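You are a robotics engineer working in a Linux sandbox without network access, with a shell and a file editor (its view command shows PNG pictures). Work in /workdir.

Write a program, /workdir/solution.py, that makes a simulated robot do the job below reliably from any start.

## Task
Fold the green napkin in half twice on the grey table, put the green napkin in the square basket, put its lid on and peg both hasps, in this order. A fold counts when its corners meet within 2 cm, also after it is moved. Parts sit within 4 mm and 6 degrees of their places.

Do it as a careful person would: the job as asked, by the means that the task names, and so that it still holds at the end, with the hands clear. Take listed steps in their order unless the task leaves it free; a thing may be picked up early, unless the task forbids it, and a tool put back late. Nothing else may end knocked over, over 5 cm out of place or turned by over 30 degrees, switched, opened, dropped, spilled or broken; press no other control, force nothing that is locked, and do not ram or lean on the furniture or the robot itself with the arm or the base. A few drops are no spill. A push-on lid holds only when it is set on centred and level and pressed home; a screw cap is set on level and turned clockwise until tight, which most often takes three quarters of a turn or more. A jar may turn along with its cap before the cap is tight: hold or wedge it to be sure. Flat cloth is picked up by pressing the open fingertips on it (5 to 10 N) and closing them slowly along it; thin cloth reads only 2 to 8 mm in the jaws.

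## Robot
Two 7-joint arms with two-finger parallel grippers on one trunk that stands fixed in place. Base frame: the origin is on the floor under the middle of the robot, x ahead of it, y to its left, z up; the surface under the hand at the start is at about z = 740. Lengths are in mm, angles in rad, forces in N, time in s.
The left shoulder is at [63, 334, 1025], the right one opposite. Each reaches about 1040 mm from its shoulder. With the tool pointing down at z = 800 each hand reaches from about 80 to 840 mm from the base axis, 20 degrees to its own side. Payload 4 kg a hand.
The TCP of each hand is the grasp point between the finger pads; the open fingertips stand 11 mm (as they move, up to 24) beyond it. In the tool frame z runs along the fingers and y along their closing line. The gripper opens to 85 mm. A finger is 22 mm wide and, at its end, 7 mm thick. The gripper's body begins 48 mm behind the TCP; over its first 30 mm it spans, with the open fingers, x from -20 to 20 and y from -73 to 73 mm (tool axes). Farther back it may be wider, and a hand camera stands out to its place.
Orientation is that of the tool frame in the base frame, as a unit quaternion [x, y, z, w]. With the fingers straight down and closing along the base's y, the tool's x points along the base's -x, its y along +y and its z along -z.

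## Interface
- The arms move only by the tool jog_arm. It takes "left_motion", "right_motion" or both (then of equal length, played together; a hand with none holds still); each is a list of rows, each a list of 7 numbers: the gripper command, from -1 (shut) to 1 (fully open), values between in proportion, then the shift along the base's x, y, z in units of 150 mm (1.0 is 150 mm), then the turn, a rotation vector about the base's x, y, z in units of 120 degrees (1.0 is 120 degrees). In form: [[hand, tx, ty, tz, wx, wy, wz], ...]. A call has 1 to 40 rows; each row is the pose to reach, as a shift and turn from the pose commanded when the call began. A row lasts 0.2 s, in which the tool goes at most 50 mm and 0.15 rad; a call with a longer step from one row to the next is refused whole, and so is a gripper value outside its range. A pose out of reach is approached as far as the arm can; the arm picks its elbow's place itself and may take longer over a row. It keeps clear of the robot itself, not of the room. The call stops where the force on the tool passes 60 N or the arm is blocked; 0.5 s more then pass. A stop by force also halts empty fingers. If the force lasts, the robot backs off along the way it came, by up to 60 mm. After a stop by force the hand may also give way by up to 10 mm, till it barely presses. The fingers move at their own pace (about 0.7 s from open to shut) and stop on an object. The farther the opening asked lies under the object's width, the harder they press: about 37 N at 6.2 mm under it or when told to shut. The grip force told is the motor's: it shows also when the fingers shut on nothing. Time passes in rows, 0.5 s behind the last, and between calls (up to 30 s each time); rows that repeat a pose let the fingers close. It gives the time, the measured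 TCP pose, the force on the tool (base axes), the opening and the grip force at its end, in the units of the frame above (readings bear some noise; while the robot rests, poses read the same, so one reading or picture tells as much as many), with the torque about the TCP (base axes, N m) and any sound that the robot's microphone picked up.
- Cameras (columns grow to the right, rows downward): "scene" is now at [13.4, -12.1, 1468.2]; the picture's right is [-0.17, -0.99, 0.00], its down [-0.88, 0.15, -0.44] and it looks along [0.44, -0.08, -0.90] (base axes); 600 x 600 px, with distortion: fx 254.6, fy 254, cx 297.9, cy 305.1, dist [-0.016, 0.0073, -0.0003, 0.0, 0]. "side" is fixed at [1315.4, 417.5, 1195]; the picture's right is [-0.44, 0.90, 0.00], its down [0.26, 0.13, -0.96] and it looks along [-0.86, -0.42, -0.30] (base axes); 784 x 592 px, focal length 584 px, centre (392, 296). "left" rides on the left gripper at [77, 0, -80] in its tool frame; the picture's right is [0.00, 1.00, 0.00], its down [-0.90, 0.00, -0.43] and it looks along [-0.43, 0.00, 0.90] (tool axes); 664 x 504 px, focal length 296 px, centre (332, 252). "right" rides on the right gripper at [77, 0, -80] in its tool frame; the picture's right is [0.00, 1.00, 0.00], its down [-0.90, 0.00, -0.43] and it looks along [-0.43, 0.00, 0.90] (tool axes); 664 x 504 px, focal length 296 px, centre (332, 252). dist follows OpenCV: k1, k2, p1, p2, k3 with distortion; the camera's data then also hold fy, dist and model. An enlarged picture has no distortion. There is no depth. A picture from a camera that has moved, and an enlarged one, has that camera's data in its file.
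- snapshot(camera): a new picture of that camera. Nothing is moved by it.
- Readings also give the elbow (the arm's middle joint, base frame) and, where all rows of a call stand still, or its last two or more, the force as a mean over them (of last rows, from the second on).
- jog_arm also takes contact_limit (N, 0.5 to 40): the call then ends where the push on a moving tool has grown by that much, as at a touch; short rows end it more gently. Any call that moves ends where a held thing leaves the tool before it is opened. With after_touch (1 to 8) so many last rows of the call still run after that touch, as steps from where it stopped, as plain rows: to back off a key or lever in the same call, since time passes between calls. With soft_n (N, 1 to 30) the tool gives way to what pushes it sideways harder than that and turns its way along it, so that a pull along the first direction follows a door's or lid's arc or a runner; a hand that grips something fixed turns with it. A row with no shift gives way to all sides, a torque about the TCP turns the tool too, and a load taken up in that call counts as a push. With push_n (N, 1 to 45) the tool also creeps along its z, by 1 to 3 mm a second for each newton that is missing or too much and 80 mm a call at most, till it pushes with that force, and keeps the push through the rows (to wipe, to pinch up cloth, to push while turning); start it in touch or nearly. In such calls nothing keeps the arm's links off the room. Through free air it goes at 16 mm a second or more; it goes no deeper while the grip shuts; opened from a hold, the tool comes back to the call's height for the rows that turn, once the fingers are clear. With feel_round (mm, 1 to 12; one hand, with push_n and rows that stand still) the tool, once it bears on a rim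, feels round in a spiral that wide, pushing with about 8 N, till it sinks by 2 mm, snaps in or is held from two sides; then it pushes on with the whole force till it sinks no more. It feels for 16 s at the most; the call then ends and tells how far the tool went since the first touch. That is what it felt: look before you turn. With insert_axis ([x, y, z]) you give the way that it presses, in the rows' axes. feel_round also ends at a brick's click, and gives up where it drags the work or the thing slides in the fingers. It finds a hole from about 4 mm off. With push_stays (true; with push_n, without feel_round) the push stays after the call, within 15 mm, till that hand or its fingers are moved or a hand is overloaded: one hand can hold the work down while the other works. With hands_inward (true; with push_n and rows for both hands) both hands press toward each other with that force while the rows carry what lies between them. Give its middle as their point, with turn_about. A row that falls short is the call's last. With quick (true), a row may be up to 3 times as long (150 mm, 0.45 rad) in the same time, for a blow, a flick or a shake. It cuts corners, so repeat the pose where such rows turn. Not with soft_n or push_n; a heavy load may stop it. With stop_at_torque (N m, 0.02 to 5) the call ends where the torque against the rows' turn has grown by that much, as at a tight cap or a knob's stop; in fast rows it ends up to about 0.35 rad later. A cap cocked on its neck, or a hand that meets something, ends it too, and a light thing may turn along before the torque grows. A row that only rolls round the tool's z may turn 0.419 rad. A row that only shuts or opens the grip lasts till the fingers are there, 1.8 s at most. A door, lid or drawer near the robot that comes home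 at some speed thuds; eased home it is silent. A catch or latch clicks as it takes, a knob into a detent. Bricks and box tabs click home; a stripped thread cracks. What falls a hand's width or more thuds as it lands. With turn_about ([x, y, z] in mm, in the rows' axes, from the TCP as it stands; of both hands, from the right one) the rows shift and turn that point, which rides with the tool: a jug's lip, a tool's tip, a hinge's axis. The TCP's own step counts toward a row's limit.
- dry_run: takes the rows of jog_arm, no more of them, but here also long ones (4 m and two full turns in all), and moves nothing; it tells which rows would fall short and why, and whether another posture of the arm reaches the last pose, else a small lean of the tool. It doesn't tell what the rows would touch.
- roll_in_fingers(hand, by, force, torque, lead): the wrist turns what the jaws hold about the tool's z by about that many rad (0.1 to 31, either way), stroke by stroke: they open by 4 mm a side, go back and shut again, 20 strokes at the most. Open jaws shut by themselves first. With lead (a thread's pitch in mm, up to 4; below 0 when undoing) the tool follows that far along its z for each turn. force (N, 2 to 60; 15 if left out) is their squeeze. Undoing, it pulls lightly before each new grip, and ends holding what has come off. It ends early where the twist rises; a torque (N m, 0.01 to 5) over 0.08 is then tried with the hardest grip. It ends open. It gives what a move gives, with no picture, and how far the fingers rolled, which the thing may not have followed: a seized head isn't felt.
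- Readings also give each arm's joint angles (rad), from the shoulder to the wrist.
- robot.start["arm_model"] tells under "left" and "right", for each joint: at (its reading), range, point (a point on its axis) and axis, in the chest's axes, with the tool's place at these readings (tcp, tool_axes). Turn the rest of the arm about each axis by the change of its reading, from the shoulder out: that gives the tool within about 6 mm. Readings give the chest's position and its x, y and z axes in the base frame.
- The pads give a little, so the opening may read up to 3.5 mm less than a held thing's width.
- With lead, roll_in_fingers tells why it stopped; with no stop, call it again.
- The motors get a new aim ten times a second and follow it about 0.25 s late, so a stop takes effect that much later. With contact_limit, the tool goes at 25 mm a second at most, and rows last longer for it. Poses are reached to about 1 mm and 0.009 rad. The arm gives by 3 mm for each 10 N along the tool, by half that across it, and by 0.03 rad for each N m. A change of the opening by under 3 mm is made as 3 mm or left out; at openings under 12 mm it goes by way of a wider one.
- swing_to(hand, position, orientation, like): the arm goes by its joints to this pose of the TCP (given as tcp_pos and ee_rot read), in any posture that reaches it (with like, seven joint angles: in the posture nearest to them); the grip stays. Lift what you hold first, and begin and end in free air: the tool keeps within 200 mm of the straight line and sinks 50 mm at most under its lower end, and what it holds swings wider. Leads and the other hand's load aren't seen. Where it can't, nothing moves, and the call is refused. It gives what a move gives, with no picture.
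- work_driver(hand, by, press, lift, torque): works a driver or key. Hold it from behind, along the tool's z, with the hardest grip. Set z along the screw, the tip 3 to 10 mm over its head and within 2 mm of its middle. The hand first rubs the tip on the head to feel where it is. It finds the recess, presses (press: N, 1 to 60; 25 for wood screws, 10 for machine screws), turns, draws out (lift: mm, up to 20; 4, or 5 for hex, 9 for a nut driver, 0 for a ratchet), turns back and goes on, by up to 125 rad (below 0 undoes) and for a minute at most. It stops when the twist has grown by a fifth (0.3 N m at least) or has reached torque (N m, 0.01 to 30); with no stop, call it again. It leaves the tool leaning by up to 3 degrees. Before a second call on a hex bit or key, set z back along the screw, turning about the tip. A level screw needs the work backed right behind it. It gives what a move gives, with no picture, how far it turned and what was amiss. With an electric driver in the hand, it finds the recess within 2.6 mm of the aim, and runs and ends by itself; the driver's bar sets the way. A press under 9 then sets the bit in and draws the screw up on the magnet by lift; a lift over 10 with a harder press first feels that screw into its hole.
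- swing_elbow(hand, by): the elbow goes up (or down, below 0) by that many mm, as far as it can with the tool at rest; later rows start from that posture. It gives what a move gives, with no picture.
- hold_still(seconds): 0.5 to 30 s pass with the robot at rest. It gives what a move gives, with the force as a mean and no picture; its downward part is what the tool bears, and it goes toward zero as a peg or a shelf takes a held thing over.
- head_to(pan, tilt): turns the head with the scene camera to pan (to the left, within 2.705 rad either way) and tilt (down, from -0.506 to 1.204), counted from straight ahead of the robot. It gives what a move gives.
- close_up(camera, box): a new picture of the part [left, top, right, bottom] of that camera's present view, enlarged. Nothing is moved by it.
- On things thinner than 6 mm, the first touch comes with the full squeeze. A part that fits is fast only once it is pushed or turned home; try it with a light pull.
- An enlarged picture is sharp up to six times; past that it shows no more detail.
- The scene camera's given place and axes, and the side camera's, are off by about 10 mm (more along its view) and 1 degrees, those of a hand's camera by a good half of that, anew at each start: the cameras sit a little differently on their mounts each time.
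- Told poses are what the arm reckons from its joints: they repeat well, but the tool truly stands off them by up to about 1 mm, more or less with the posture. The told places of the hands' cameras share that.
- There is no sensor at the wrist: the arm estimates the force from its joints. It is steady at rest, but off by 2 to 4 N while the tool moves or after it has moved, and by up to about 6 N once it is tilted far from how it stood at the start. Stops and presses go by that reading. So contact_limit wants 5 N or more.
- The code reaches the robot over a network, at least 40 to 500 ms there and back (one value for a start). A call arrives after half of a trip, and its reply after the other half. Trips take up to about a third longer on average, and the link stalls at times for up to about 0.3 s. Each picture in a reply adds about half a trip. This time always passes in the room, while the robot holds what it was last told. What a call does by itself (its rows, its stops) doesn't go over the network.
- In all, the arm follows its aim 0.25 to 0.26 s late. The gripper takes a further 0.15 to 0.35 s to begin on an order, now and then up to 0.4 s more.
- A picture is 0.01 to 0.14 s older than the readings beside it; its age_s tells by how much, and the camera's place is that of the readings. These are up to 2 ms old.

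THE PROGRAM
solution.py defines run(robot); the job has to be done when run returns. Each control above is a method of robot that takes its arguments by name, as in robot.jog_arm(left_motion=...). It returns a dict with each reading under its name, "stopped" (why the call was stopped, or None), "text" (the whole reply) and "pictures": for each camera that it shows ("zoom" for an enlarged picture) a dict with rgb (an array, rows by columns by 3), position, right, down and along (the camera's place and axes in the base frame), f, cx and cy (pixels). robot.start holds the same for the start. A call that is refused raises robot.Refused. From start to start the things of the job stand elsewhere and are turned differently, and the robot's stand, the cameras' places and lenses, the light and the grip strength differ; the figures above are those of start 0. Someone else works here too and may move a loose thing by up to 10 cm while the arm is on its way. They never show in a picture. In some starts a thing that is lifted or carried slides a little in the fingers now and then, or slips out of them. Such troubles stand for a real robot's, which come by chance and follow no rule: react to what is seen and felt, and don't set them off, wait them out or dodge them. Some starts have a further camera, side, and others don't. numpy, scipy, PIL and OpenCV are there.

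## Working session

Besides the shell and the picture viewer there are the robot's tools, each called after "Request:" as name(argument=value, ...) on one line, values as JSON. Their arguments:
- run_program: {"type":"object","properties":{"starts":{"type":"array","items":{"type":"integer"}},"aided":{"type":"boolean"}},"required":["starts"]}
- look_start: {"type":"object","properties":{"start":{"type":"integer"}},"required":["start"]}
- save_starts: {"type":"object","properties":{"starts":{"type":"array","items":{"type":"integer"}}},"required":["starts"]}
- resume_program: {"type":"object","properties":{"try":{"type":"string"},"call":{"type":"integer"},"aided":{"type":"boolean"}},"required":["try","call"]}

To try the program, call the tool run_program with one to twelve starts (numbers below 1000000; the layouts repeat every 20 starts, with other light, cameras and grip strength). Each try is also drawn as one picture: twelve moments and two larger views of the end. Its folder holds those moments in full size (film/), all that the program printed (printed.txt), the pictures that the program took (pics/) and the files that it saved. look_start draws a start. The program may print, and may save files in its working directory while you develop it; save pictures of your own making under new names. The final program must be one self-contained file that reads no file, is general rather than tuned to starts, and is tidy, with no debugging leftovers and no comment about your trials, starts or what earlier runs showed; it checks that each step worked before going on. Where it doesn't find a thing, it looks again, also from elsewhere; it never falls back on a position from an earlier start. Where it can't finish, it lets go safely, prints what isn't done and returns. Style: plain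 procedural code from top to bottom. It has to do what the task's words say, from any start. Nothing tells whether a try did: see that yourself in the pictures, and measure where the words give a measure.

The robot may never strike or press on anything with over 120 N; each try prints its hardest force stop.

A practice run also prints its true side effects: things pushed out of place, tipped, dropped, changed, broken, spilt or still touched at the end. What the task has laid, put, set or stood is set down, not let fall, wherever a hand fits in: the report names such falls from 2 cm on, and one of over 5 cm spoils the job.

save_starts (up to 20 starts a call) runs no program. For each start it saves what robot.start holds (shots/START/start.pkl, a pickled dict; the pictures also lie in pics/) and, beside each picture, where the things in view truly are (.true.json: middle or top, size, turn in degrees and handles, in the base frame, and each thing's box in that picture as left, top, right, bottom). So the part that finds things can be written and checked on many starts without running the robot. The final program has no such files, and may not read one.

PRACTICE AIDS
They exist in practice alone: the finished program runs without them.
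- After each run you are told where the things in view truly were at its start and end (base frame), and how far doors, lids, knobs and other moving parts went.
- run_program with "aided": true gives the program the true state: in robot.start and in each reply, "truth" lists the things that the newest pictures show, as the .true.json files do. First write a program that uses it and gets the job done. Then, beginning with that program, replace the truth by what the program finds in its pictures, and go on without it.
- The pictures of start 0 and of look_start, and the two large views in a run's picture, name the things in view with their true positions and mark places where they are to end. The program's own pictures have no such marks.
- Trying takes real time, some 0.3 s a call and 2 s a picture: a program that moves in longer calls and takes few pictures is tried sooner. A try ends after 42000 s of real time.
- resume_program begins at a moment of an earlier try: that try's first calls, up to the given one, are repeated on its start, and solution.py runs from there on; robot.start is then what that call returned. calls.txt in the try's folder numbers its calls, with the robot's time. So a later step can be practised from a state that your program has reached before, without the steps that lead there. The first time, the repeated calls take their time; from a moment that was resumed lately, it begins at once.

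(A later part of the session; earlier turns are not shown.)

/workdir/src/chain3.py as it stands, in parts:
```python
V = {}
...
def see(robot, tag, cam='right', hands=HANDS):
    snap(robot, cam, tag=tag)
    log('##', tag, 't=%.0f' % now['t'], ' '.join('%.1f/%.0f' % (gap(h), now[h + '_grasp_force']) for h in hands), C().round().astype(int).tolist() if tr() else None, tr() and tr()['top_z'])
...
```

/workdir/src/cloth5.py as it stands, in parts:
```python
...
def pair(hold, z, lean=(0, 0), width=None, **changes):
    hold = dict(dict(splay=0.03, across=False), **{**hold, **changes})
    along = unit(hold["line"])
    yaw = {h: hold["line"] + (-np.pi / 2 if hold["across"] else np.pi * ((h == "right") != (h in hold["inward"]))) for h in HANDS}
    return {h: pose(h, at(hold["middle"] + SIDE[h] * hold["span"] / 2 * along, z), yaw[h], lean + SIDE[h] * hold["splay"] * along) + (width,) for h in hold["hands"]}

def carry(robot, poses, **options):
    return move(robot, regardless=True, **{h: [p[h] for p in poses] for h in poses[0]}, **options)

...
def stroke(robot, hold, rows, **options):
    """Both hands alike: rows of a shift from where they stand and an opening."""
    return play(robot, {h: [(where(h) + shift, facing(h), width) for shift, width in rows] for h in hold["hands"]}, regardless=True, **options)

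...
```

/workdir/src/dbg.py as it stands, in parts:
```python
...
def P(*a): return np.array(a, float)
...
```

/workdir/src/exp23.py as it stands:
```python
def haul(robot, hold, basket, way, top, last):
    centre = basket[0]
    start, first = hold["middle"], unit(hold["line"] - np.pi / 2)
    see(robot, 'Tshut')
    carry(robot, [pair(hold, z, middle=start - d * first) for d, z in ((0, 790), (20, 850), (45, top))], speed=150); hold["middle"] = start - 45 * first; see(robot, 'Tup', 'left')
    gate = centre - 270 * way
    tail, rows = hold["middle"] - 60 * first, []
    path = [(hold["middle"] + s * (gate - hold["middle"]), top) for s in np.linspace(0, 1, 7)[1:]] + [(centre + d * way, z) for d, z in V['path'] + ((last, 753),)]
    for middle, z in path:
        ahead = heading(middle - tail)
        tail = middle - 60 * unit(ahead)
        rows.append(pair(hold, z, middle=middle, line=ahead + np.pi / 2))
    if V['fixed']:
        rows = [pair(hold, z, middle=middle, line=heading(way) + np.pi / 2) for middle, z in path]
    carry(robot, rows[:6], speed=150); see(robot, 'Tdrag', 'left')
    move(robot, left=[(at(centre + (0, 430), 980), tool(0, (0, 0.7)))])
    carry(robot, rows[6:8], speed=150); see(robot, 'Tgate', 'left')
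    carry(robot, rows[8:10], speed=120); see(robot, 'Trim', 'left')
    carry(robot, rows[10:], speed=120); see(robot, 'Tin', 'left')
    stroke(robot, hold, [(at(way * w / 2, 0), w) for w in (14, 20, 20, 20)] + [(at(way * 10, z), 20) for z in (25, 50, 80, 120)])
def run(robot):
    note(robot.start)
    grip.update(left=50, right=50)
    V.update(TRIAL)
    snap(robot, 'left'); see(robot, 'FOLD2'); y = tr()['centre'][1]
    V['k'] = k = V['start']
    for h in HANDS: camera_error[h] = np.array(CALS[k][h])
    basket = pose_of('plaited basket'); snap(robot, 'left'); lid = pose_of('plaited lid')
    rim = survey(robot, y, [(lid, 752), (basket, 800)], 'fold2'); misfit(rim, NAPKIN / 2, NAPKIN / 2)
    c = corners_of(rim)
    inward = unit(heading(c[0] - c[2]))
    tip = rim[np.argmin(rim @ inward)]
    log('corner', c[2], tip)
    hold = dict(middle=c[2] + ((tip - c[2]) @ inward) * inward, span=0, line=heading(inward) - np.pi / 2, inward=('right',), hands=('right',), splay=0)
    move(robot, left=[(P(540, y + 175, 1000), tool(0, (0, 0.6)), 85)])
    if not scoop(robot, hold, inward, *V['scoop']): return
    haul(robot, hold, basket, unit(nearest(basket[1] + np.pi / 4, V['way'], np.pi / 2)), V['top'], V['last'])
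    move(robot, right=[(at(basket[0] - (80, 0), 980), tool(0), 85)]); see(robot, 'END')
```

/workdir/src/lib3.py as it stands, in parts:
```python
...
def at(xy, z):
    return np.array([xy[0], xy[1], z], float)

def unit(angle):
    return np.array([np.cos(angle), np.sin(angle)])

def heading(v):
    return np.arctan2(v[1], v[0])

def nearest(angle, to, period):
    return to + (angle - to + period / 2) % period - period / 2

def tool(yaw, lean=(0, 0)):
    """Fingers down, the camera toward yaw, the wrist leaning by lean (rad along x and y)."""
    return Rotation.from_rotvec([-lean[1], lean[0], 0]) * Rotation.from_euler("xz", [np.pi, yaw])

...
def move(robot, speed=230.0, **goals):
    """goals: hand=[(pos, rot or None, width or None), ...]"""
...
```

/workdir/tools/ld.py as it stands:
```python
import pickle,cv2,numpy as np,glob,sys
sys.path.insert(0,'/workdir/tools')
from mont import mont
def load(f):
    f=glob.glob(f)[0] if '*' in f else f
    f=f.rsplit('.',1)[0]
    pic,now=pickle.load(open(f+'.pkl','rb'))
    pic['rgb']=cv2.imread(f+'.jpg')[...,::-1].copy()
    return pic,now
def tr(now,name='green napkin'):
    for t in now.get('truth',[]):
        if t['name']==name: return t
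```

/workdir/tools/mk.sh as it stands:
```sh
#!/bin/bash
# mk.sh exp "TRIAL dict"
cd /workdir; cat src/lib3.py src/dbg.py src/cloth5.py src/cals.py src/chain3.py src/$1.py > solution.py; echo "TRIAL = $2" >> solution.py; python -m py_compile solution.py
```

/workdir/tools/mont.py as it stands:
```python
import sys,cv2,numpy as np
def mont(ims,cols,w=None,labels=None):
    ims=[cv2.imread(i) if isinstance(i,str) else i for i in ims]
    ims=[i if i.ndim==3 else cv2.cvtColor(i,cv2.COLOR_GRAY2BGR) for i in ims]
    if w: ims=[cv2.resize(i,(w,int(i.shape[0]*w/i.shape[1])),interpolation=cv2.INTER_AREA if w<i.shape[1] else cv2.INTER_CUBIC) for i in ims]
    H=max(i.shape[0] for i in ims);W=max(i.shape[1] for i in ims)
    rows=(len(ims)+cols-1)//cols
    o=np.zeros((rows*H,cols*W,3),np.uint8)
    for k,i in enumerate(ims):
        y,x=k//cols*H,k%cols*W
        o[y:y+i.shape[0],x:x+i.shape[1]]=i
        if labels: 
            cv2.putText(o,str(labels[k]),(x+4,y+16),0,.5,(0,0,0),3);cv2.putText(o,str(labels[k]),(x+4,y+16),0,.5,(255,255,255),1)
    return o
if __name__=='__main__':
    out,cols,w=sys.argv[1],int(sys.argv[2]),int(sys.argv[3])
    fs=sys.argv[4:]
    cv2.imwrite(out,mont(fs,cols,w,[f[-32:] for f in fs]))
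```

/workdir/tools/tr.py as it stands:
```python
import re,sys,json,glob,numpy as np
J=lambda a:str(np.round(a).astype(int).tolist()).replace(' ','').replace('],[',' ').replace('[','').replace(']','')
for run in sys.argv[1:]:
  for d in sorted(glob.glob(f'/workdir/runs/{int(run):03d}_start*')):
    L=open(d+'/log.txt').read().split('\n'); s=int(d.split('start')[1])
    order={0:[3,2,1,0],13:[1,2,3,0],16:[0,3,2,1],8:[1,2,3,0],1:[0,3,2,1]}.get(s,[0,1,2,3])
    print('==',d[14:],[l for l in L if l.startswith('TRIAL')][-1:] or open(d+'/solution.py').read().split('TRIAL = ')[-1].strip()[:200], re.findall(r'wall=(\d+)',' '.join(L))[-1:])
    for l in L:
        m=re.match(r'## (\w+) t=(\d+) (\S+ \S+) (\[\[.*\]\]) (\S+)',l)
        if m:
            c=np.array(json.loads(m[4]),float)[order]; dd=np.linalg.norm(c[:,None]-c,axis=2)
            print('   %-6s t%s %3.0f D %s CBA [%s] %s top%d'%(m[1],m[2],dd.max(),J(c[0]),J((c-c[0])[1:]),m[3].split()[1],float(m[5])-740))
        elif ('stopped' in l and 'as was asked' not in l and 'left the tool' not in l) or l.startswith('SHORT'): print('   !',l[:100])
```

View /workdir/v/a.jpg

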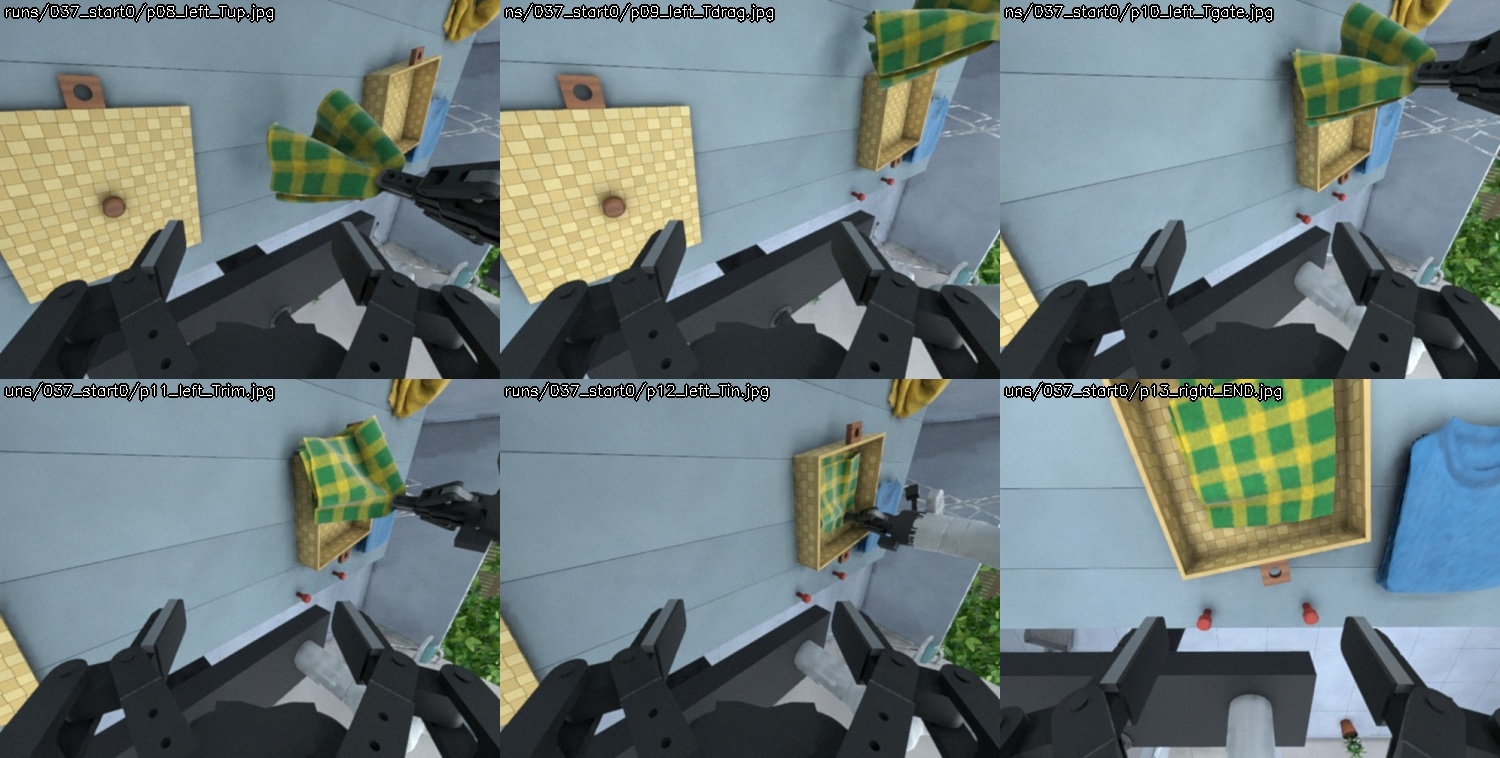

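```bash
cd /workdir; python - <<'E'
import json,glob,numpy as np,cv2
for k in range(20):
    T={}
    for f in glob.glob(f'shots/{k}/pics/*.true.json'):
        for t in json.load(open(f))['things']:
            p=t.get('centre') or t.get('top'); T[(t['name'],tuple(np.round(p[:2],-1)))]=t
    for (n,_),t in T.items():
        p=np.array(t.get('centre') or t.get('top'))[:2]
        if n=='plaited basket': B=(p,t['yaw'])
        if n=='grey table': near=p[0]-345; left=p[1]+670
    print(k,'near',near,'left',left,'basket',B[0],round((B[1]+45)%90-45),[(n[:8],(np.array((t.get('centre') or t.get('top'))[:2])-B[0]).round().astype(int).tolist()) for (n,_),t in T.items() if 'peg' in n or 'yellow' in n or 'lid' in n])
E
python tools/mont.py v/a.jpg 4 450 runs/006_start*/p02*.jpg
```

```text
0 near 290.0 left 530.0 basket [ 550. -334.] 13 [('plaited ', [-78, 650]), ('basket p', [-233, 76]), ('basket p', [-222, -91])]
1 near 290.0 left 580.0 basket [ 571. -274.] 8 [('plaited ', [-76, 632]), ('basket p', [-235, 30]), ('basket p', [-236, -118])]
2 near 240.0 left 480.0 basket [ 474. -359.] -2 [('plaited ', [-37, 615]), ('basket p', [-181, 52]), ('basket p', [-175, -128]), ('small ye', [319, -322])]
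3 near 240.0 left 580.0 basket [ 500. -276.] 6 [('plaited ', [-71, 631]), ('basket p', [-222, 37]), ('basket p', [-199, -80]), ('small ye', [293, -305])]
4 near 290.0 left 580.0 basket [ 572. -274.] -7 [('plaited ', [-108, 696]), ('basket p', [-239, 52]), ('basket p', [-246, -74])]
5 near 340.0 left 480.0 basket [ 611. -371.] -5 [('plaited ', [-73, 652]), ('basket p', [-205, 54]), ('basket p', [-244, -76])]
6 near 240.0 left 530.0 basket [ 506. -314.] 6 [('plaited ', [-70, 616]), ('basket p', [-200, 11]), ('basket p', [-219, -130])]
7 near 240.0 left 480.0 basket [ 497. -365.] -2 [('plaited ', [-60, 642]), ('basket p', [-187, 58]), ('basket p', [-211, -133]), ('small ye', [296, -316])]
8 near 240.0 left 530.0 basket [ 498. -323.] -8 [('plaited ', [-84, 632]), ('basket p', [-206, 43]), ('basket p', [-217, -83])]
9 near 290.0 left 580.0 basket [ 577. -287.] 3 [('plaited ', [-90, 697]), ('basket p', [-234, 62]), ('basket p', [-219, -105])]
10 near 290.0 left 530.0 basket [ 564. -326.] 12 [('plaited ', [-115, 675]), ('basket p', [-224, 40]), ('basket p', [-239, -108])]
11 near 240.0 left 580.0 basket [ 527. -251.] 21 [('plaited ', [-90, 613]), ('basket p', [-235, 8]), ('basket p', [-241, -113])]
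12 near 340.0 left 630.0 basket [ 615. -208.] -13 [('plaited ', [-85, 622]), ('basket p', [-208, 24]), ('basket p', [-209, -132])]
13 near 290.0 left 580.0 basket [ 584. -287.] -7 [('plaited ', [-88, 647]), ('basket p', [-234, 35]), ('basket p', [-245, -98])]
14 near 290.0 left 530.0 basket [ 574. -292.] 11 [('plaited ', [-110, 621]), ('basket p', [-213, 13]), ('basket p', [-248, -107])]
15 near 240.0 left 580.0 basket [ 472. -259.] -10 [('plaited ', [-43, 615]), ('basket p', [-198, 35]), ('basket p', [-176, -110])]
16 near 240.0 left 680.0 basket [ 528. -202.] -2 [('plaited ', [-94, 658]), ('basket p', [-209, 60]), ('basket p', [-249, -58]), ('small ye', [265, -279])]
17 near 190.0 left 630.0 basket [ 477. -249.] -7 [('plaited ', [-79, 677]), ('basket p', [-255, 48]), ('basket p', [-256, -77]), ('small ye', [266, -282])]
18 near 290.0 left 630.0 basket [ 570. -264.] -1 [('plaited ', [-75, 685]), ('basket p', [-218, 96]), ('basket p', [-248, -45])]
19 near 290.0 left 430.0 basket [ 564. -446.] -8 [('plaited ', [-77, 682]), ('basket p', [-245, 74]), ('basket p', [-200, -58])]
```

View /workdir/v/a.jpg

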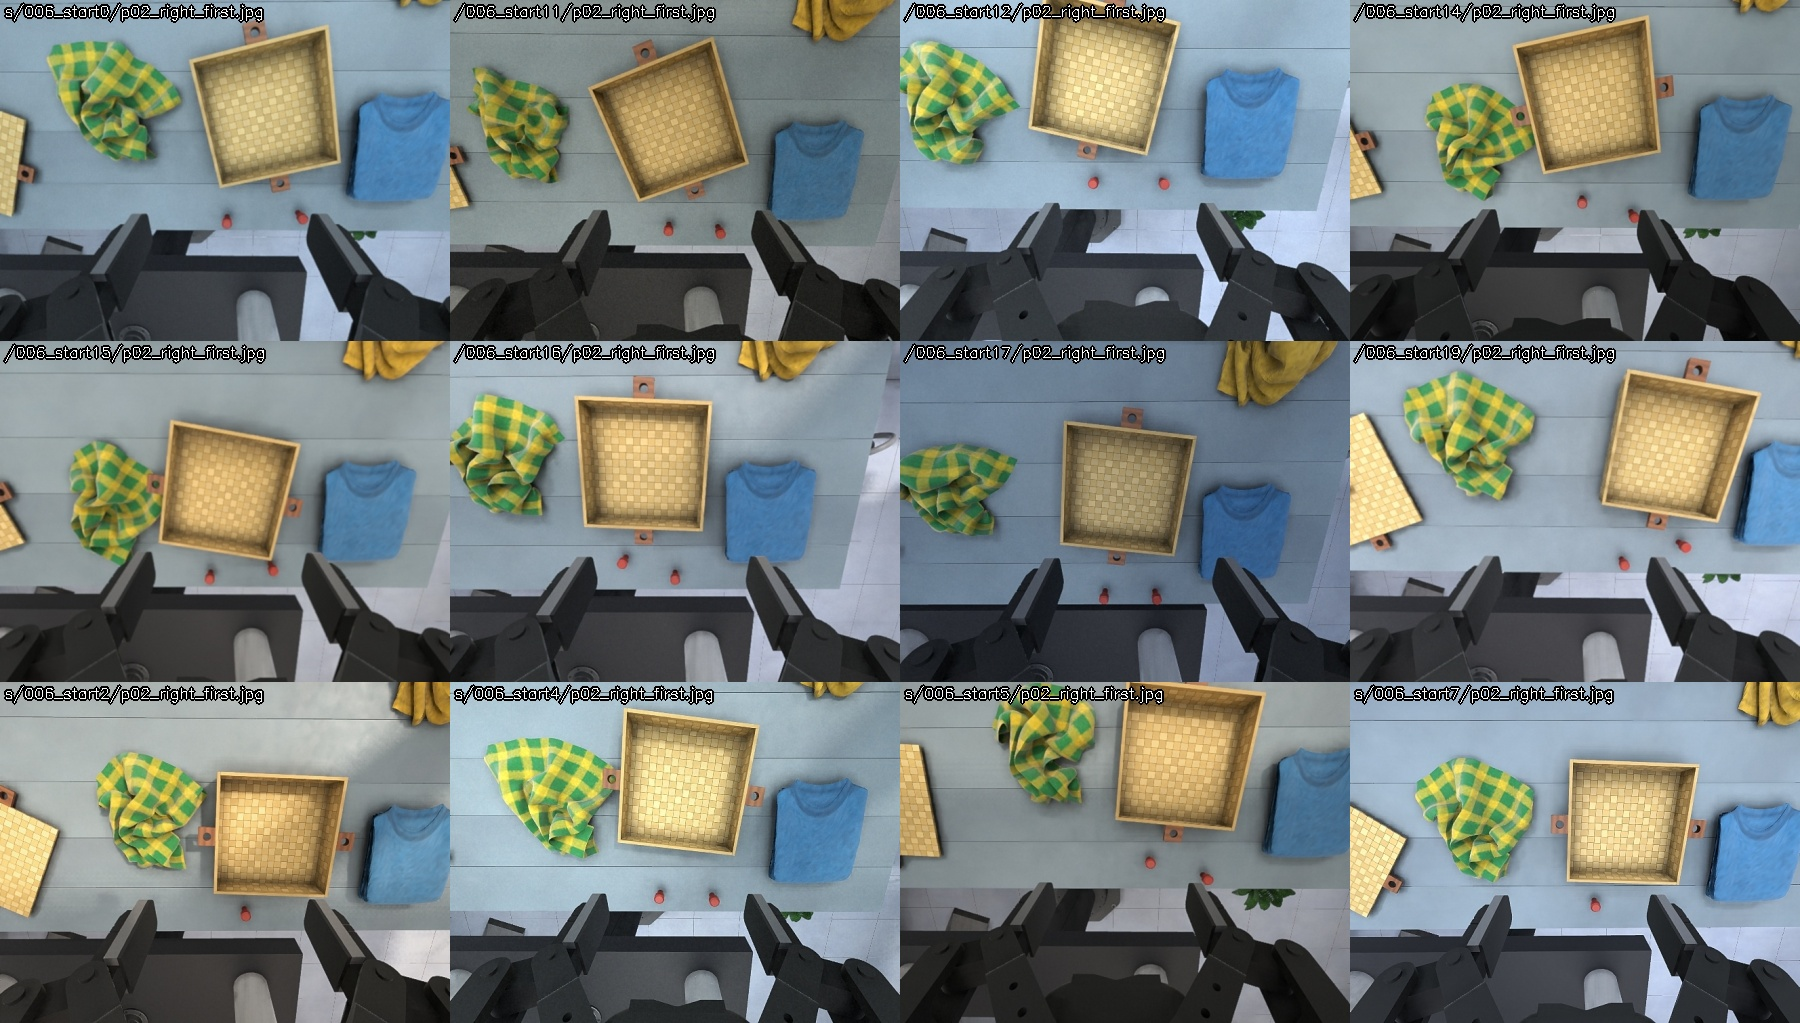

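```bash
cd /workdir; python - <<'E'
s=open('src/exp22.py').read()
a=s.index('def haul'); b=s.index('def run')
new='''def haul(robot, hold, basket, way, top, last):
    centre = basket[0]
    start, first = hold["middle"], unit(hold["line"] - np.pi / 2)
    see(robot, 'Tshut')
    path = [(start, 765)] + [(P(*p), 770) for p in ((475, 20), (490, -5), (520, -15), (570, -10), (620, 10), (680, 30), (730, 35), (765, 20), (775, -5), (760, -35))]
    path += [(centre + d * way, z) for d, z in V['path'] + ((last, 753),)]
    tail, rows = start - 110 * first, []
    for middle, z in path:
        ahead = heading(middle - tail)
        tail = middle - 110 * unit(ahead)
        rows.append(pair(hold, z, middle=middle, line=ahead + np.pi / 2))
    carry(robot, rows[:11], speed=150); see(robot, 'Tdrag', 'left')
    move(robot, left=[(at(centre + (0, 400), 980), tool(0, (0, 0.7)))])
    carry(robot, rows[11:14], speed=150); see(robot, 'Tgate', 'left')
    carry(robot, rows[14:16], speed=120); see(robot, 'Trim', 'left')
    carry(robot, rows[16:17], speed=120); see(robot, 'Trim2', 'left')
    carry(robot, rows[17:], speed=120); see(robot, 'Tin', 'left')
    stroke(robot, hold, [(at(way * w / 2, 0), w) for w in (14, 20, 20, 20)] + [(at(way * 10, z), 20) for z in (25, 50, 80, 120)])
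'''
open('src/exp23.py','w').write(s[:a]+new+s[b:])
E
bash tools/mk.sh exp23 "dict(start=0, scoop=(45,0,0), top=0, way=-2.35, last=88, path=((-290,775),(-215,812),(-160,815),(-110,812),(-60,800),(0,785),(45,768)))"
```

```text
(no output)
```

Request:
resume_program(try="033_start0", call=80, aided=true)

```text
start 0: the program ran to its end; ended at 191 s after 25 calls; force stops 0; side effects: none; picture: runs/038_start0/film.png
truly, at the start (base frame, mm): green napkin middle [549.0, -29.0, 759.0], its own corners [[519.0, -17.0, 741.0], [460.0, -105.0, 741.0], [591.0, -159.0, 741.0], [664.0, 84.0, 741.0]], 33% lying open; grey table top [635.0, -140.0, 740.0], turned -90.0 degrees; square basket top [550.0, -334.0, 745.0], turned -77.0 degrees; plaited basket middle [550.0, -334.0, 770.0], turned -77.0 degrees; plaited lid middle [472.0, 316.0, 759.0], turned -21.0 degrees; basket peg middle [317.0, -258.0, 760.0], turned -106.0 degrees; basket peg middle [328.0, -425.0, 760.0], turned -88.0 degrees; folded blue t-shirt middle [481.0, -605.0, 771.0], turned -89.0 degrees; folded blue t-shirt middle [480.0, -613.0, 750.0], turned -91.0 degrees
truly, at the end (base frame, mm): green napkin middle [552.0, -339.0, 748.0], its own corners [[601.0, -237.0, 750.0], [600.0, -235.0, 747.0], [622.0, -239.0, 749.0], [633.0, -244.0, 751.0]], 27% lying open; grey table top [635.0, -140.0, 740.0], turned -90.0 degrees; square basket top [550.0, -334.0, 745.0], turned -77.0 degrees; plaited basket middle [550.0, -334.0, 770.0], turned -77.0 degrees; plaited lid middle [472.0, 355.0, 759.0], turned -91.0 degrees; basket peg middle [317.0, -258.0, 760.0], turned -106.0 degrees; basket peg middle [328.0, -425.0, 760.0], turned -88.0 degrees; folded blue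 t-shirt middle [481.0, -605.0, 771.0], turned -89.0 degrees; folded blue t-shirt middle [480.0, -613.0, 750.0], turned -91.0 degrees
```

```bash
cd /workdir; python tools/tr.py 38; python tools/mont.py v/a.jpg 3 600 runs/038_start0/*left_T*.jpg runs/038_start0/*END.jpg
```

```text
== 038_start0 dict(start=0, scoop=(45,0,0), top=0, way=-2.35, last=88, path=((-290,775),(-215,812),(-160,815),(-110,812),(-60,800),(0,785),(45,768))) ['134']
   FOLD2  t159  13 D 627,202,742 CBA [1,2,1 -9,9,1 2,2,4] 49.9/0 top20
   Tdown  t166  13 D 627,202,742 CBA [1,2,1 -9,9,1 2,2,4] 56.8/0 top20
   Tshut  t171  12 D 624,201,742 CBA [2,2,1 -8,9,1 1,2,4] 2.8/37 top26
   Tdrag  t177  12 D 630,106,742 CBA [-1,1,1 -9,-8,1 -1,0,4] 2.8/36 top43
   Tgate  t182  12 D 701,-43,742 CBA [0,2,1 -11,5,1 -1,2,4] 2.8/37 top94
   Trim   t184  17 D 675,-125,741 CBA [2,-2,0 -15,0,0 -10,-2,1] 2.8/37 top78
   Trim2  t185  37 D 643,-166,792 CBA [-11,-1,-2 -36,-1,9 -34,-3,14] 2.8/37 top84
   Tin    t187  35 D 634,-242,752 CBA [-11,5,-3 -33,9,-5 -32,6,-1] 2.8/37 top32
   END    t191  34 D 633,-244,751 CBA [-11,5,-2 -33,9,-4 -32,7,-1] 85.1/0 top26
```

View /workdir/v/a.jpg

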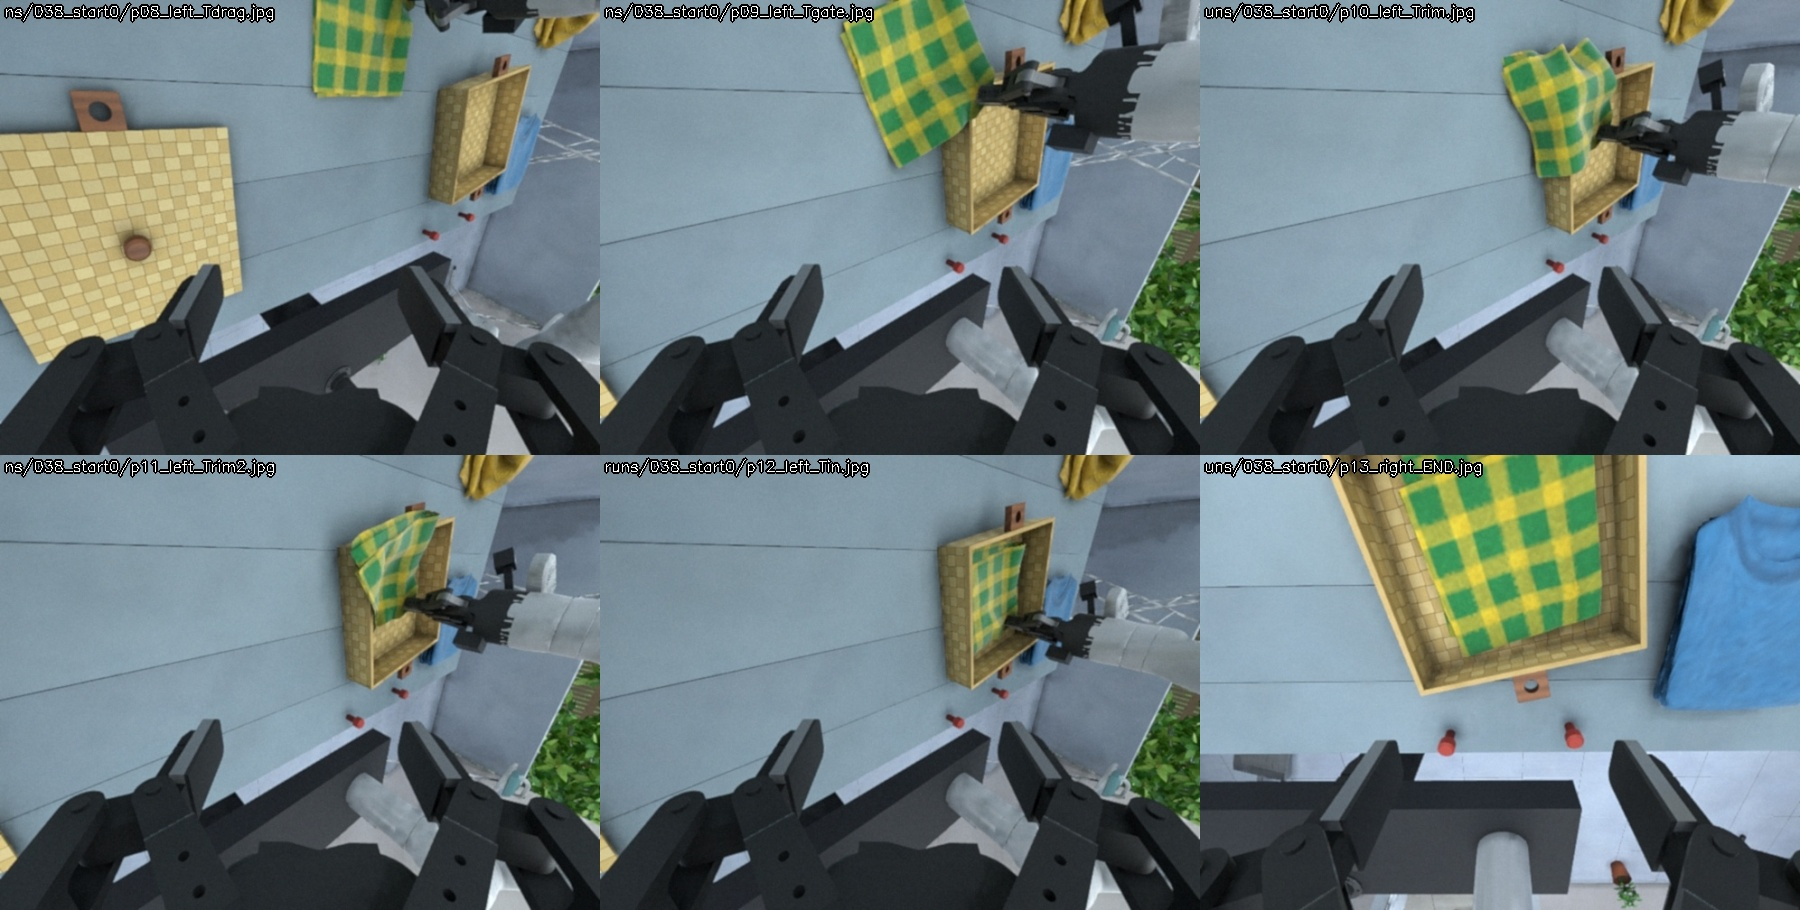

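```bash
cd /workdir; python - <<'E'
s=open('src/exp22.py').read()
a=s.index('def haul'); b=s.index('def run')
new='''def haul(robot, hold, basket, way, top, last):
    centre = basket[0]; yaw = nearest(basket[1], 0, np.pi / 2)
    start, first = hold["middle"], unit(hold["line"] - np.pi / 2)
    see(robot, 'Tshut')
    path = [(start, 765)] + [(centre + u * unit(yaw) + v * unit(yaw + np.pi / 2), z) for u, v, z in V['path']]
    tail, rows = start - 110 * first, []
    for middle, z in path:
        ahead = heading(middle - tail)
        tail = middle - 110 * unit(ahead)
        rows.append(pair(hold, z, middle=middle, line=ahead + np.pi / 2))
    move(robot, left=[(at(centre + (0, 480), 980), tool(0, (0, 0.7)))])
    carry(robot, rows[:-5], speed=150); see(robot, 'Tgate', 'left')
    for n in range(5):
        carry(robot, [rows[n - 5]], speed=120); see(robot, 'Trim%d' % n, 'left')
    way = unit(ahead)
    stroke(robot, hold, [(at(way * w / 2, 0), w) for w in (14, 20, 20, 20)] + [(at(way * 10, z), 20) for z in (25, 50, 80, 120)])
'''
open('src/exp24.py','w').write(s[:a]+new+s[b:])
E
bash tools/mk.sh exp24 "dict(start=0, scoop=(45,0,0), top=0, way=0, last=0, path=((-40,340,770),(-55,290,770),(-50,240,775),(-45,180,812),(-45,130,820),(-42,80,820),(-30,30,808),(-5,-15,790),(30,-45,770),(62,-62,753)))"
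```

```text
(no output)
```

Request:
resume_program(try="033_start0", call=80, aided=true)

```text
start 0: the program ran to its end; ended at 188 s after 27 calls; force stops 0; side effects: none; picture: runs/039_start0/film.png
truly, at the start (base frame, mm): green napkin middle [549.0, -29.0, 759.0], its own corners [[519.0, -17.0, 741.0], [460.0, -105.0, 741.0], [591.0, -159.0, 741.0], [664.0, 84.0, 741.0]], 33% lying open; grey table top [635.0, -140.0, 740.0], turned -90.0 degrees; square basket top [550.0, -334.0, 745.0], turned -77.0 degrees; plaited basket middle [550.0, -334.0, 770.0], turned -77.0 degrees; plaited lid middle [472.0, 316.0, 759.0], turned -21.0 degrees; basket peg middle [317.0, -258.0, 760.0], turned -106.0 degrees; basket peg middle [328.0, -425.0, 760.0], turned -88.0 degrees; folded blue t-shirt middle [481.0, -605.0, 771.0], turned -89.0 degrees; folded blue t-shirt middle [480.0, -613.0, 750.0], turned -91.0 degrees
truly, at the end (base frame, mm): green napkin middle [566.0, -323.0, 748.0], its own corners [[481.0, -250.0, 752.0], [473.0, -254.0, 748.0], [482.0, -239.0, 752.0], [484.0, -234.0, 754.0]], 26% lying open; grey table top [635.0, -140.0, 740.0], turned -90.0 degrees; square basket top [550.0, -334.0, 745.0], turned -77.0 degrees; plaited basket middle [550.0, -334.0, 770.0], turned -77.0 degrees; plaited lid middle [472.0, 355.0, 759.0], turned -91.0 degrees; basket peg middle [317.0, -258.0, 760.0], turned -106.0 degrees; basket peg middle [328.0, -425.0, 760.0], turned -88.0 degrees; folded blue t-shirt middle [481.0, -605.0, 771.0], turned -89.0 degrees; folded blue t-shirt middle [480.0, -613.0, 750.0], turned -91.0 degrees
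```

```bash
cd /workdir; python tools/tr.py 39; python tools/mont.py v/a.jpg 4 450 runs/039_start0/*left_T*.jpg runs/039_start0/*END.jpg
```

```text
== 039_start0 dict(start=0, scoop=(45,0,0), top=0, way=0, last=0, path=((-40,340,770),(-55,290,770),(-50,240,775),(-45,180,812),(-45,130,820),(-42,80,820),(-30,30,808),(-5,-15,790),(30,-45,770),(62,-62,753))) ['133']
   FOLD2  t159  13 D 627,202,742 CBA [1,2,1 -9,9,1 2,2,4] 49.9/0 top20
   Tdown  t166  13 D 627,202,742 CBA [1,2,1 -9,9,1 2,2,4] 56.8/0 top20
   Tshut  t171  13 D 625,202,742 CBA [1,1,1 -8,9,1 2,2,4] 2.8/37 top24
   Tgate  t176  13 D 475,-57,742 CBA [0,2,1 -12,1,0 0,2,4] 2.8/37 top95
   Trim0  t177  13 D 470,-97,741 CBA [0,2,1 -12,0,1 0,3,4] 2.8/37 top100
   Trim1  t178  12 D 474,-147,741 CBA [0,1,0 -11,-3,0 0,1,3] 2.8/37 top89
   Trim2  t180  20 D 518,-230,816 CBA [-4,-1,1 -18,-8,-1 -7,-12,3] 2.8/37 top79
   Trim3  t182  21 D 495,-231,790 CBA [-4,-2,-2 -18,-4,-9 -9,-4,-3] 2.8/37 top50
   Trim4  t183  21 D 482,-234,760 CBA [-1,-3,-3 -10,-16,-9 -3,-13,-4] 2.8/37 top33
   END    t188  24 D 484,-234,754 CBA [-2,-5,-2 -11,-20,-6 -3,-16,-2] 85.1/0 top30
```

View /workdir/v/a.jpg

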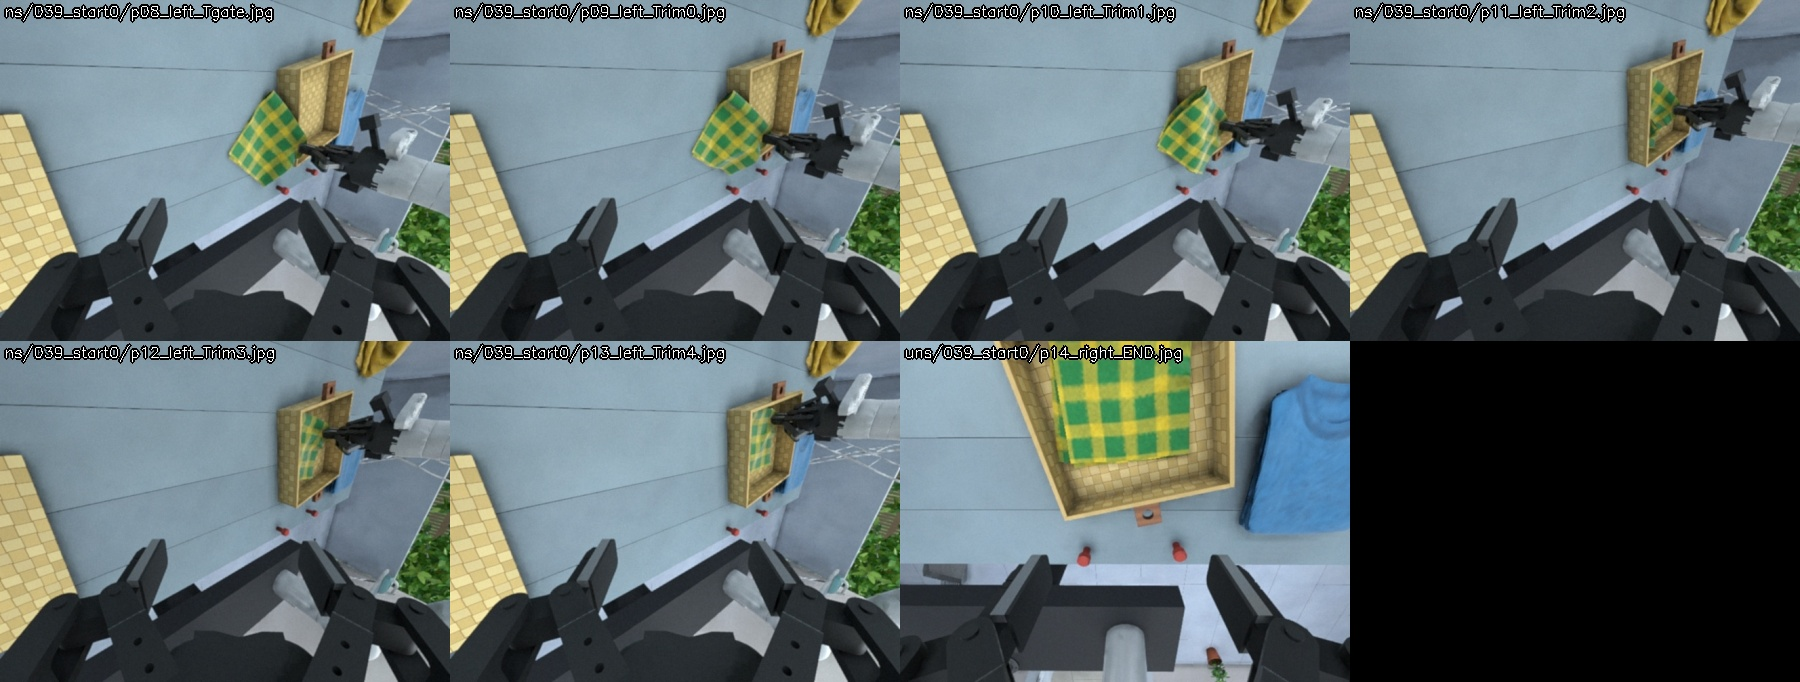

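```bash
cd /workdir; python - <<'E'
s=open('src/exp24.py').read()
s=s.replace("""    carry(robot, rows[:-5], speed=150); see(robot, 'Tgate', 'left')
    for n in range(5):
        carry(robot, [rows[n - 5]], speed=120); see(robot, 'Trim%d' % n, 'left')
    way = unit(ahead)
    stroke(robot, hold, [(at(way * w / 2, 0), w) for w in (14, 20, 20, 20)] + [(at(way * 10, z), 20) for z in (25, 50, 80, 120)])
""","""    for a, b in zip([0] + V['stops'], V['stops']):
        carry(robot, rows[a:b], speed=V.get('speed', 130)); see(robot, 'Trim%d' % b, 'left')
""").replace("ahead = heading(middle - tail)\n        tail = middle - 110 * unit(ahead)","ahead = heading(middle - tail)\n        tail = middle - 110 * unit(ahead)").replace("    move(robot, right=[(at(basket[0] - (80, 0), 980), tool(0), 85)]); see(robot, 'END')\n","")
open('src/exp25.py','w').write(s)
E
bash tools/mk.sh exp25 "dict(start=0, scoop=(45,0,0), top=0, way=0, last=0, stops=[8,9,10,11,12,14], path=((-40,340,770),(-55,290,770),(-50,240,775),(-45,180,815),(-45,130,830),(-42,80,835),(-30,30,835),(-5,-15,835),(30,-50,830),(70,-75,820),(20,-25,850),(50,-50,800),(64,-64,753)))"
```

```text
(no output)
```

Request:
resume_program(try="033_start0", call=80, aided=true)

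```text
start 0: the program ran to its end; ended at 184 s after 24 calls; force stops 0; side effects: picnic napkin is still touched; picture: runs/040_start0/film.png
truly, at the start (base frame, mm): green napkin middle [549.0, -29.0, 759.0], its own corners [[519.0, -17.0, 741.0], [460.0, -105.0, 741.0], [591.0, -159.0, 741.0], [664.0, 84.0, 741.0]], 33% lying open; grey table top [635.0, -140.0, 740.0], turned -90.0 degrees; square basket top [550.0, -334.0, 745.0], turned -77.0 degrees; plaited basket middle [550.0, -334.0, 770.0], turned -77.0 degrees; plaited lid middle [472.0, 316.0, 759.0], turned -21.0 degrees; basket peg middle [317.0, -258.0, 760.0], turned -106.0 degrees; basket peg middle [328.0, -425.0, 760.0], turned -88.0 degrees; folded blue t-shirt middle [481.0, -605.0, 771.0], turned -89.0 degrees; folded blue t-shirt middle [480.0, -613.0, 750.0], turned -91.0 degrees
truly, at the end (base frame, mm): green napkin middle [589.0, -340.0, 750.0], its own corners [[502.0, -275.0, 752.0], [497.0, -278.0, 748.0], [503.0, -260.0, 751.0], [509.0, -257.0, 750.0]], 22% lying open; grey table top [635.0, -140.0, 740.0], turned -90.0 degrees; square basket top [550.0, -334.0, 745.0], turned -77.0 degrees; plaited basket middle [550.0, -334.0, 770.0], turned -77.0 degrees; plaited lid middle [472.0, 355.0, 759.0], turned -91.0 degrees; basket peg middle [317.0, -258.0, 760.0], turned -106.0 degrees; basket peg middle [328.0, -425.0, 760.0], turned -88.0 degrees; folded blue t-shirt middle [481.0, -605.0, 771.0], turned -89.0 degrees; folded blue t-shirt middle [480.0, -613.0, 750.0], turned -91.0 degrees; small yellow t-shirt middle [843.0, -631.0, 772.0], its own corners (two of the hem, then the upper outer ends) [[764.0, -636.0, 741.0], [836.0, -627.0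, 741.0], [892.0, -729.0, 741.0], [788.0, -554.0, 741.0]], the middle of its top edge [927.0, -653.0, 745.0], 20% lying open
```

```bash
cd /workdir; python tools/tr.py 40; cat > tools/crop.py <<'E'
import sys; sys.path.insert(0,'/workdir/tools')
from ld import *
ims=[]
for f in sys.argv[3:]:
    pic,now=load(f)
    c=np.array(tr(now)['centre'])
    d=c-pic['position']; u=pic['cx']+pic['f']*d@pic['right']/(d@pic['along']); v=pic['cy']+pic['f']*d@pic['down']/(d@pic['along'])
    s=int(sys.argv[2])
    ims.append(cv2.resize(cv2.getRectSubPix(pic['rgb'],(s,s),(u,v))[...,::-1],(400,400),interpolation=cv2.INTER_CUBIC))
cv2.imwrite('/workdir/v/a.jpg',mont(ims,int(sys.argv[1]),None,[f[-28:-4] for f in sys.argv[3:]]))
E
python tools/crop.py 3 200 runs/040_start0/*left_T*.jpg
```

```text
== 040_start0 dict(start=0, scoop=(45,0,0), top=0, way=0, last=0, stops=[8,9,10,11,12,14], path=((-40,340,770),(-55,290,770),(-50,240,775),(-45,180,815),(-45,130,830),(-42,80,835),(-30,30,835),(-5,-15,835),(30,-50, ['120']
   FOLD2  t159  13 D 627,202,742 CBA [1,2,1 -9,9,1 2,2,4] 49.9/0 top20
   Tdown  t166  13 D 627,202,742 CBA [1,2,1 -9,9,1 2,2,4] 56.8/0 top20
   Tshut  t172  13 D 624,202,742 CBA [2,1,1 -8,9,1 2,2,4] 3.7/14 top28
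   ! SHORT right [6.26 0.  ] [ 514. -312.  859.] [-0.307, 0.635, -0.522, 1.752, 0.398, 0.862, -0.171]
   Trim8  t178  12 D 483,-147,741 CBA [0,2,0 -12,-1,1 0,0,4] 3.7/14 top107
   Trim9  t179  31 D 493,-192,760 CBA [-8,8,10 -20,1,24 -13,2,27] 3.7/13 top113
   Trim10 t180  24 D 517,-226,759 CBA [-6,-2,6 -20,-11,-7 -14,-10,-2] 3.7/13 top108
   Trim11 t181  25 D 510,-256,750 CBA [-5,-4,1 -12,-22,-1 -6,-19,3] 3.7/13 top98
   Trim12 t182  24 D 510,-256,750 CBA [-6,-3,1 -12,-21,-2 -6,-18,2] 3.7/14 top129
   Trim14 t184  24 D 509,-257,750 CBA [-6,-3,1 -12,-21,-2 -7,-18,2] 3.7/14 top41
```

View /workdir/v/a.jpg

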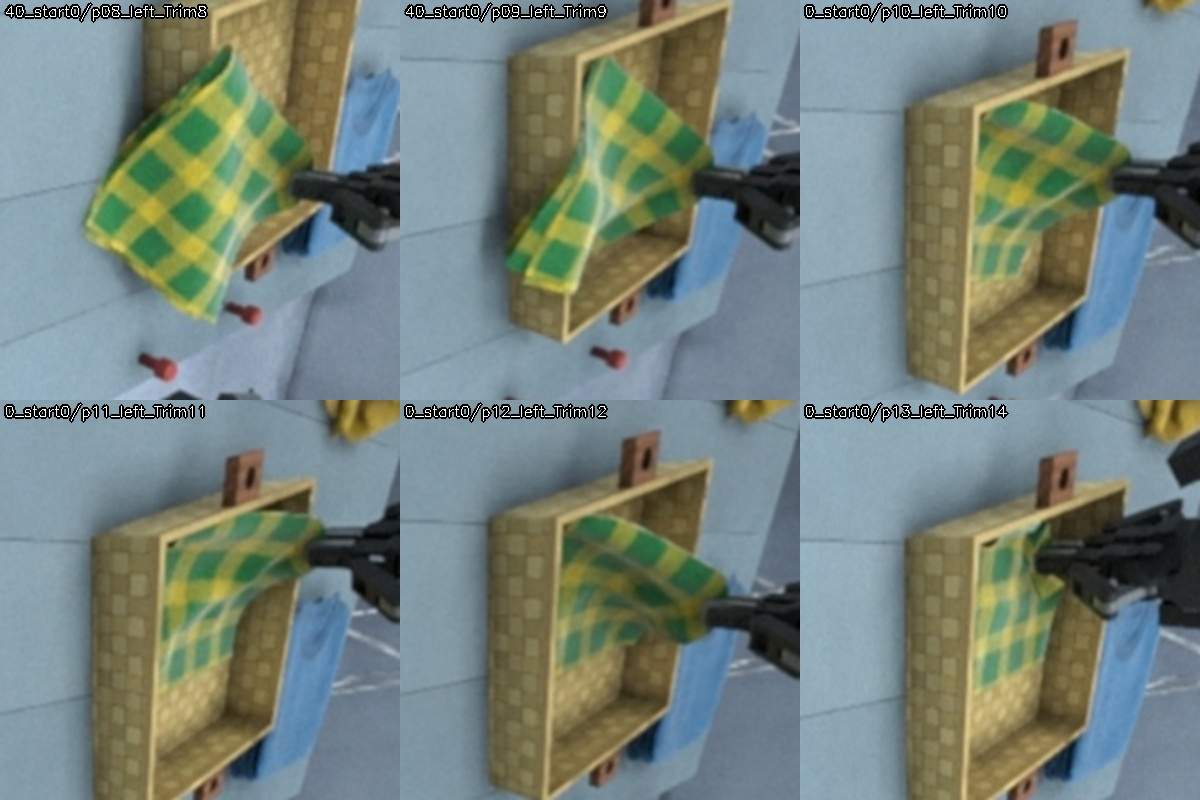

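```bash
cd /workdir; bash tools/mk.sh exp25 "dict(start=0, scoop=(45,0,0), top=0, way=0, last=0, speed=245, stops=[11], path=((-40,340,770),(-55,290,770),(-50,242,775),(-48,200,800),(-45,155,815),(-43,107,815),(-35,63,797),(-20,20,780),(5,-20,768),(38,-52,758),(62,-64,753))[:10])"
```

```text
(no output)
```

Request:
resume_program(try="033_start0", call=80, aided=true)

```text
start 0: the program ran to its end; ended at 178 s after 14 calls; force stops 0; side effects: picnic napkin is still touched; picture: runs/041_start0/film.png
truly, at the start (base frame, mm): green napkin middle [549.0, -29.0, 759.0], its own corners [[519.0, -17.0, 741.0], [460.0, -105.0, 741.0], [591.0, -159.0, 741.0], [664.0, 84.0, 741.0]], 33% lying open; grey table top [635.0, -140.0, 740.0], turned -90.0 degrees; square basket top [550.0, -334.0, 745.0], turned -77.0 degrees; plaited basket middle [550.0, -334.0, 770.0], turned -77.0 degrees; plaited lid middle [472.0, 316.0, 759.0], turned -21.0 degrees; basket peg middle [317.0, -258.0, 760.0], turned -106.0 degrees; basket peg middle [328.0, -425.0, 760.0], turned -88.0 degrees; folded blue t-shirt middle [481.0, -605.0, 771.0], turned -89.0 degrees; folded blue t-shirt middle [480.0, -613.0, 750.0], turned -91.0 degrees
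truly, at the end (base frame, mm): green napkin middle [556.0, -302.0, 769.0], its own corners [[500.0, -227.0, 786.0], [491.0, -228.0, 779.0], [508.0, -228.0, 762.0], [522.0, -215.0, 761.0]], 21% lying open; grey table top [635.0, -140.0, 740.0], turned -90.0 degrees; square basket top [569.0, -368.0, 745.0], turned -75.0 degrees; plaited basket middle [569.0, -368.0, 770.0], turned -75.0 degrees; plaited lid middle [472.0, 355.0, 759.0], turned -91.0 degrees; basket peg middle [317.0, -258.0, 760.0], turned -106.0 degrees; basket peg middle [328.0, -425.0, 760.0], turned -88.0 degrees; folded blue t-shirt middle [481.0, -605.0, 771.0], turned -89.0 degrees; folded blue t-shirt middle [480.0, -613.0, 750.0], turned -91.0 degrees; small yellow t-shirt middle [843.0, -631.0, 772.0], its own corners (two of the hem, then the upper outer ends) [[764.0, -636.0, 741.0], [836.0, -627.0, 741.0], [892.0, -729.0, 741.0], [788.0, -554.0, 741.0]], the middle of its top edge [927.0, -653.0, 745.0], 20% lying open
```

```bash
cd /workdir; python tools/tr.py 41
```

```text
== 041_start0 dict(start=0, scoop=(45,0,0), top=0, way=0, last=0, speed=245, stops=[11], path=((-40,340,770),(-55,290,770),(-50,242,775),(-48,200,800),(-45,155,815),(-43,107,815),(-35,63,797),(-20,20,780),(5,-20,76 ['89']
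   FOLD2  t159  13 D 627,202,742 CBA [1,2,1 -9,9,1 2,2,4] 49.9/0 top20
   Tdown  t166  13 D 626,202,742 CBA [2,2,1 -8,9,1 3,2,4] 57.3/0 top20
   Tshut  t172  12 D 624,201,742 CBA [1,2,2 -8,9,1 0,2,4] 3.9/14 top25
   ! SHORT right [6.31 0.01] [ 599. -376.  782.] [-0.398, 0.925, -0.555, 1.494, 0.576, 0.883, 0.262]
   Trim11 t178  39 D 523,-213,764 CBA [-15,-13,-1 -33,-14,16 -23,-13,23] 3.7/13 top70
```

```bash
cd /workdir; ls runs/041_start0/film; python tools/mont.py v/a.jpg 3 600 runs/041_start0/*Trim*.jpg $(ls runs/041_start0/film/* | tail -5)
```

```text
00_157s.png
01_157s.png
02_166s.png
03_166s.png
04_166s.png
05_166s.png
06_178s.png
07_178s.png
08_178s.png
09_178s.png
10_178s.png
11_178s.png
```

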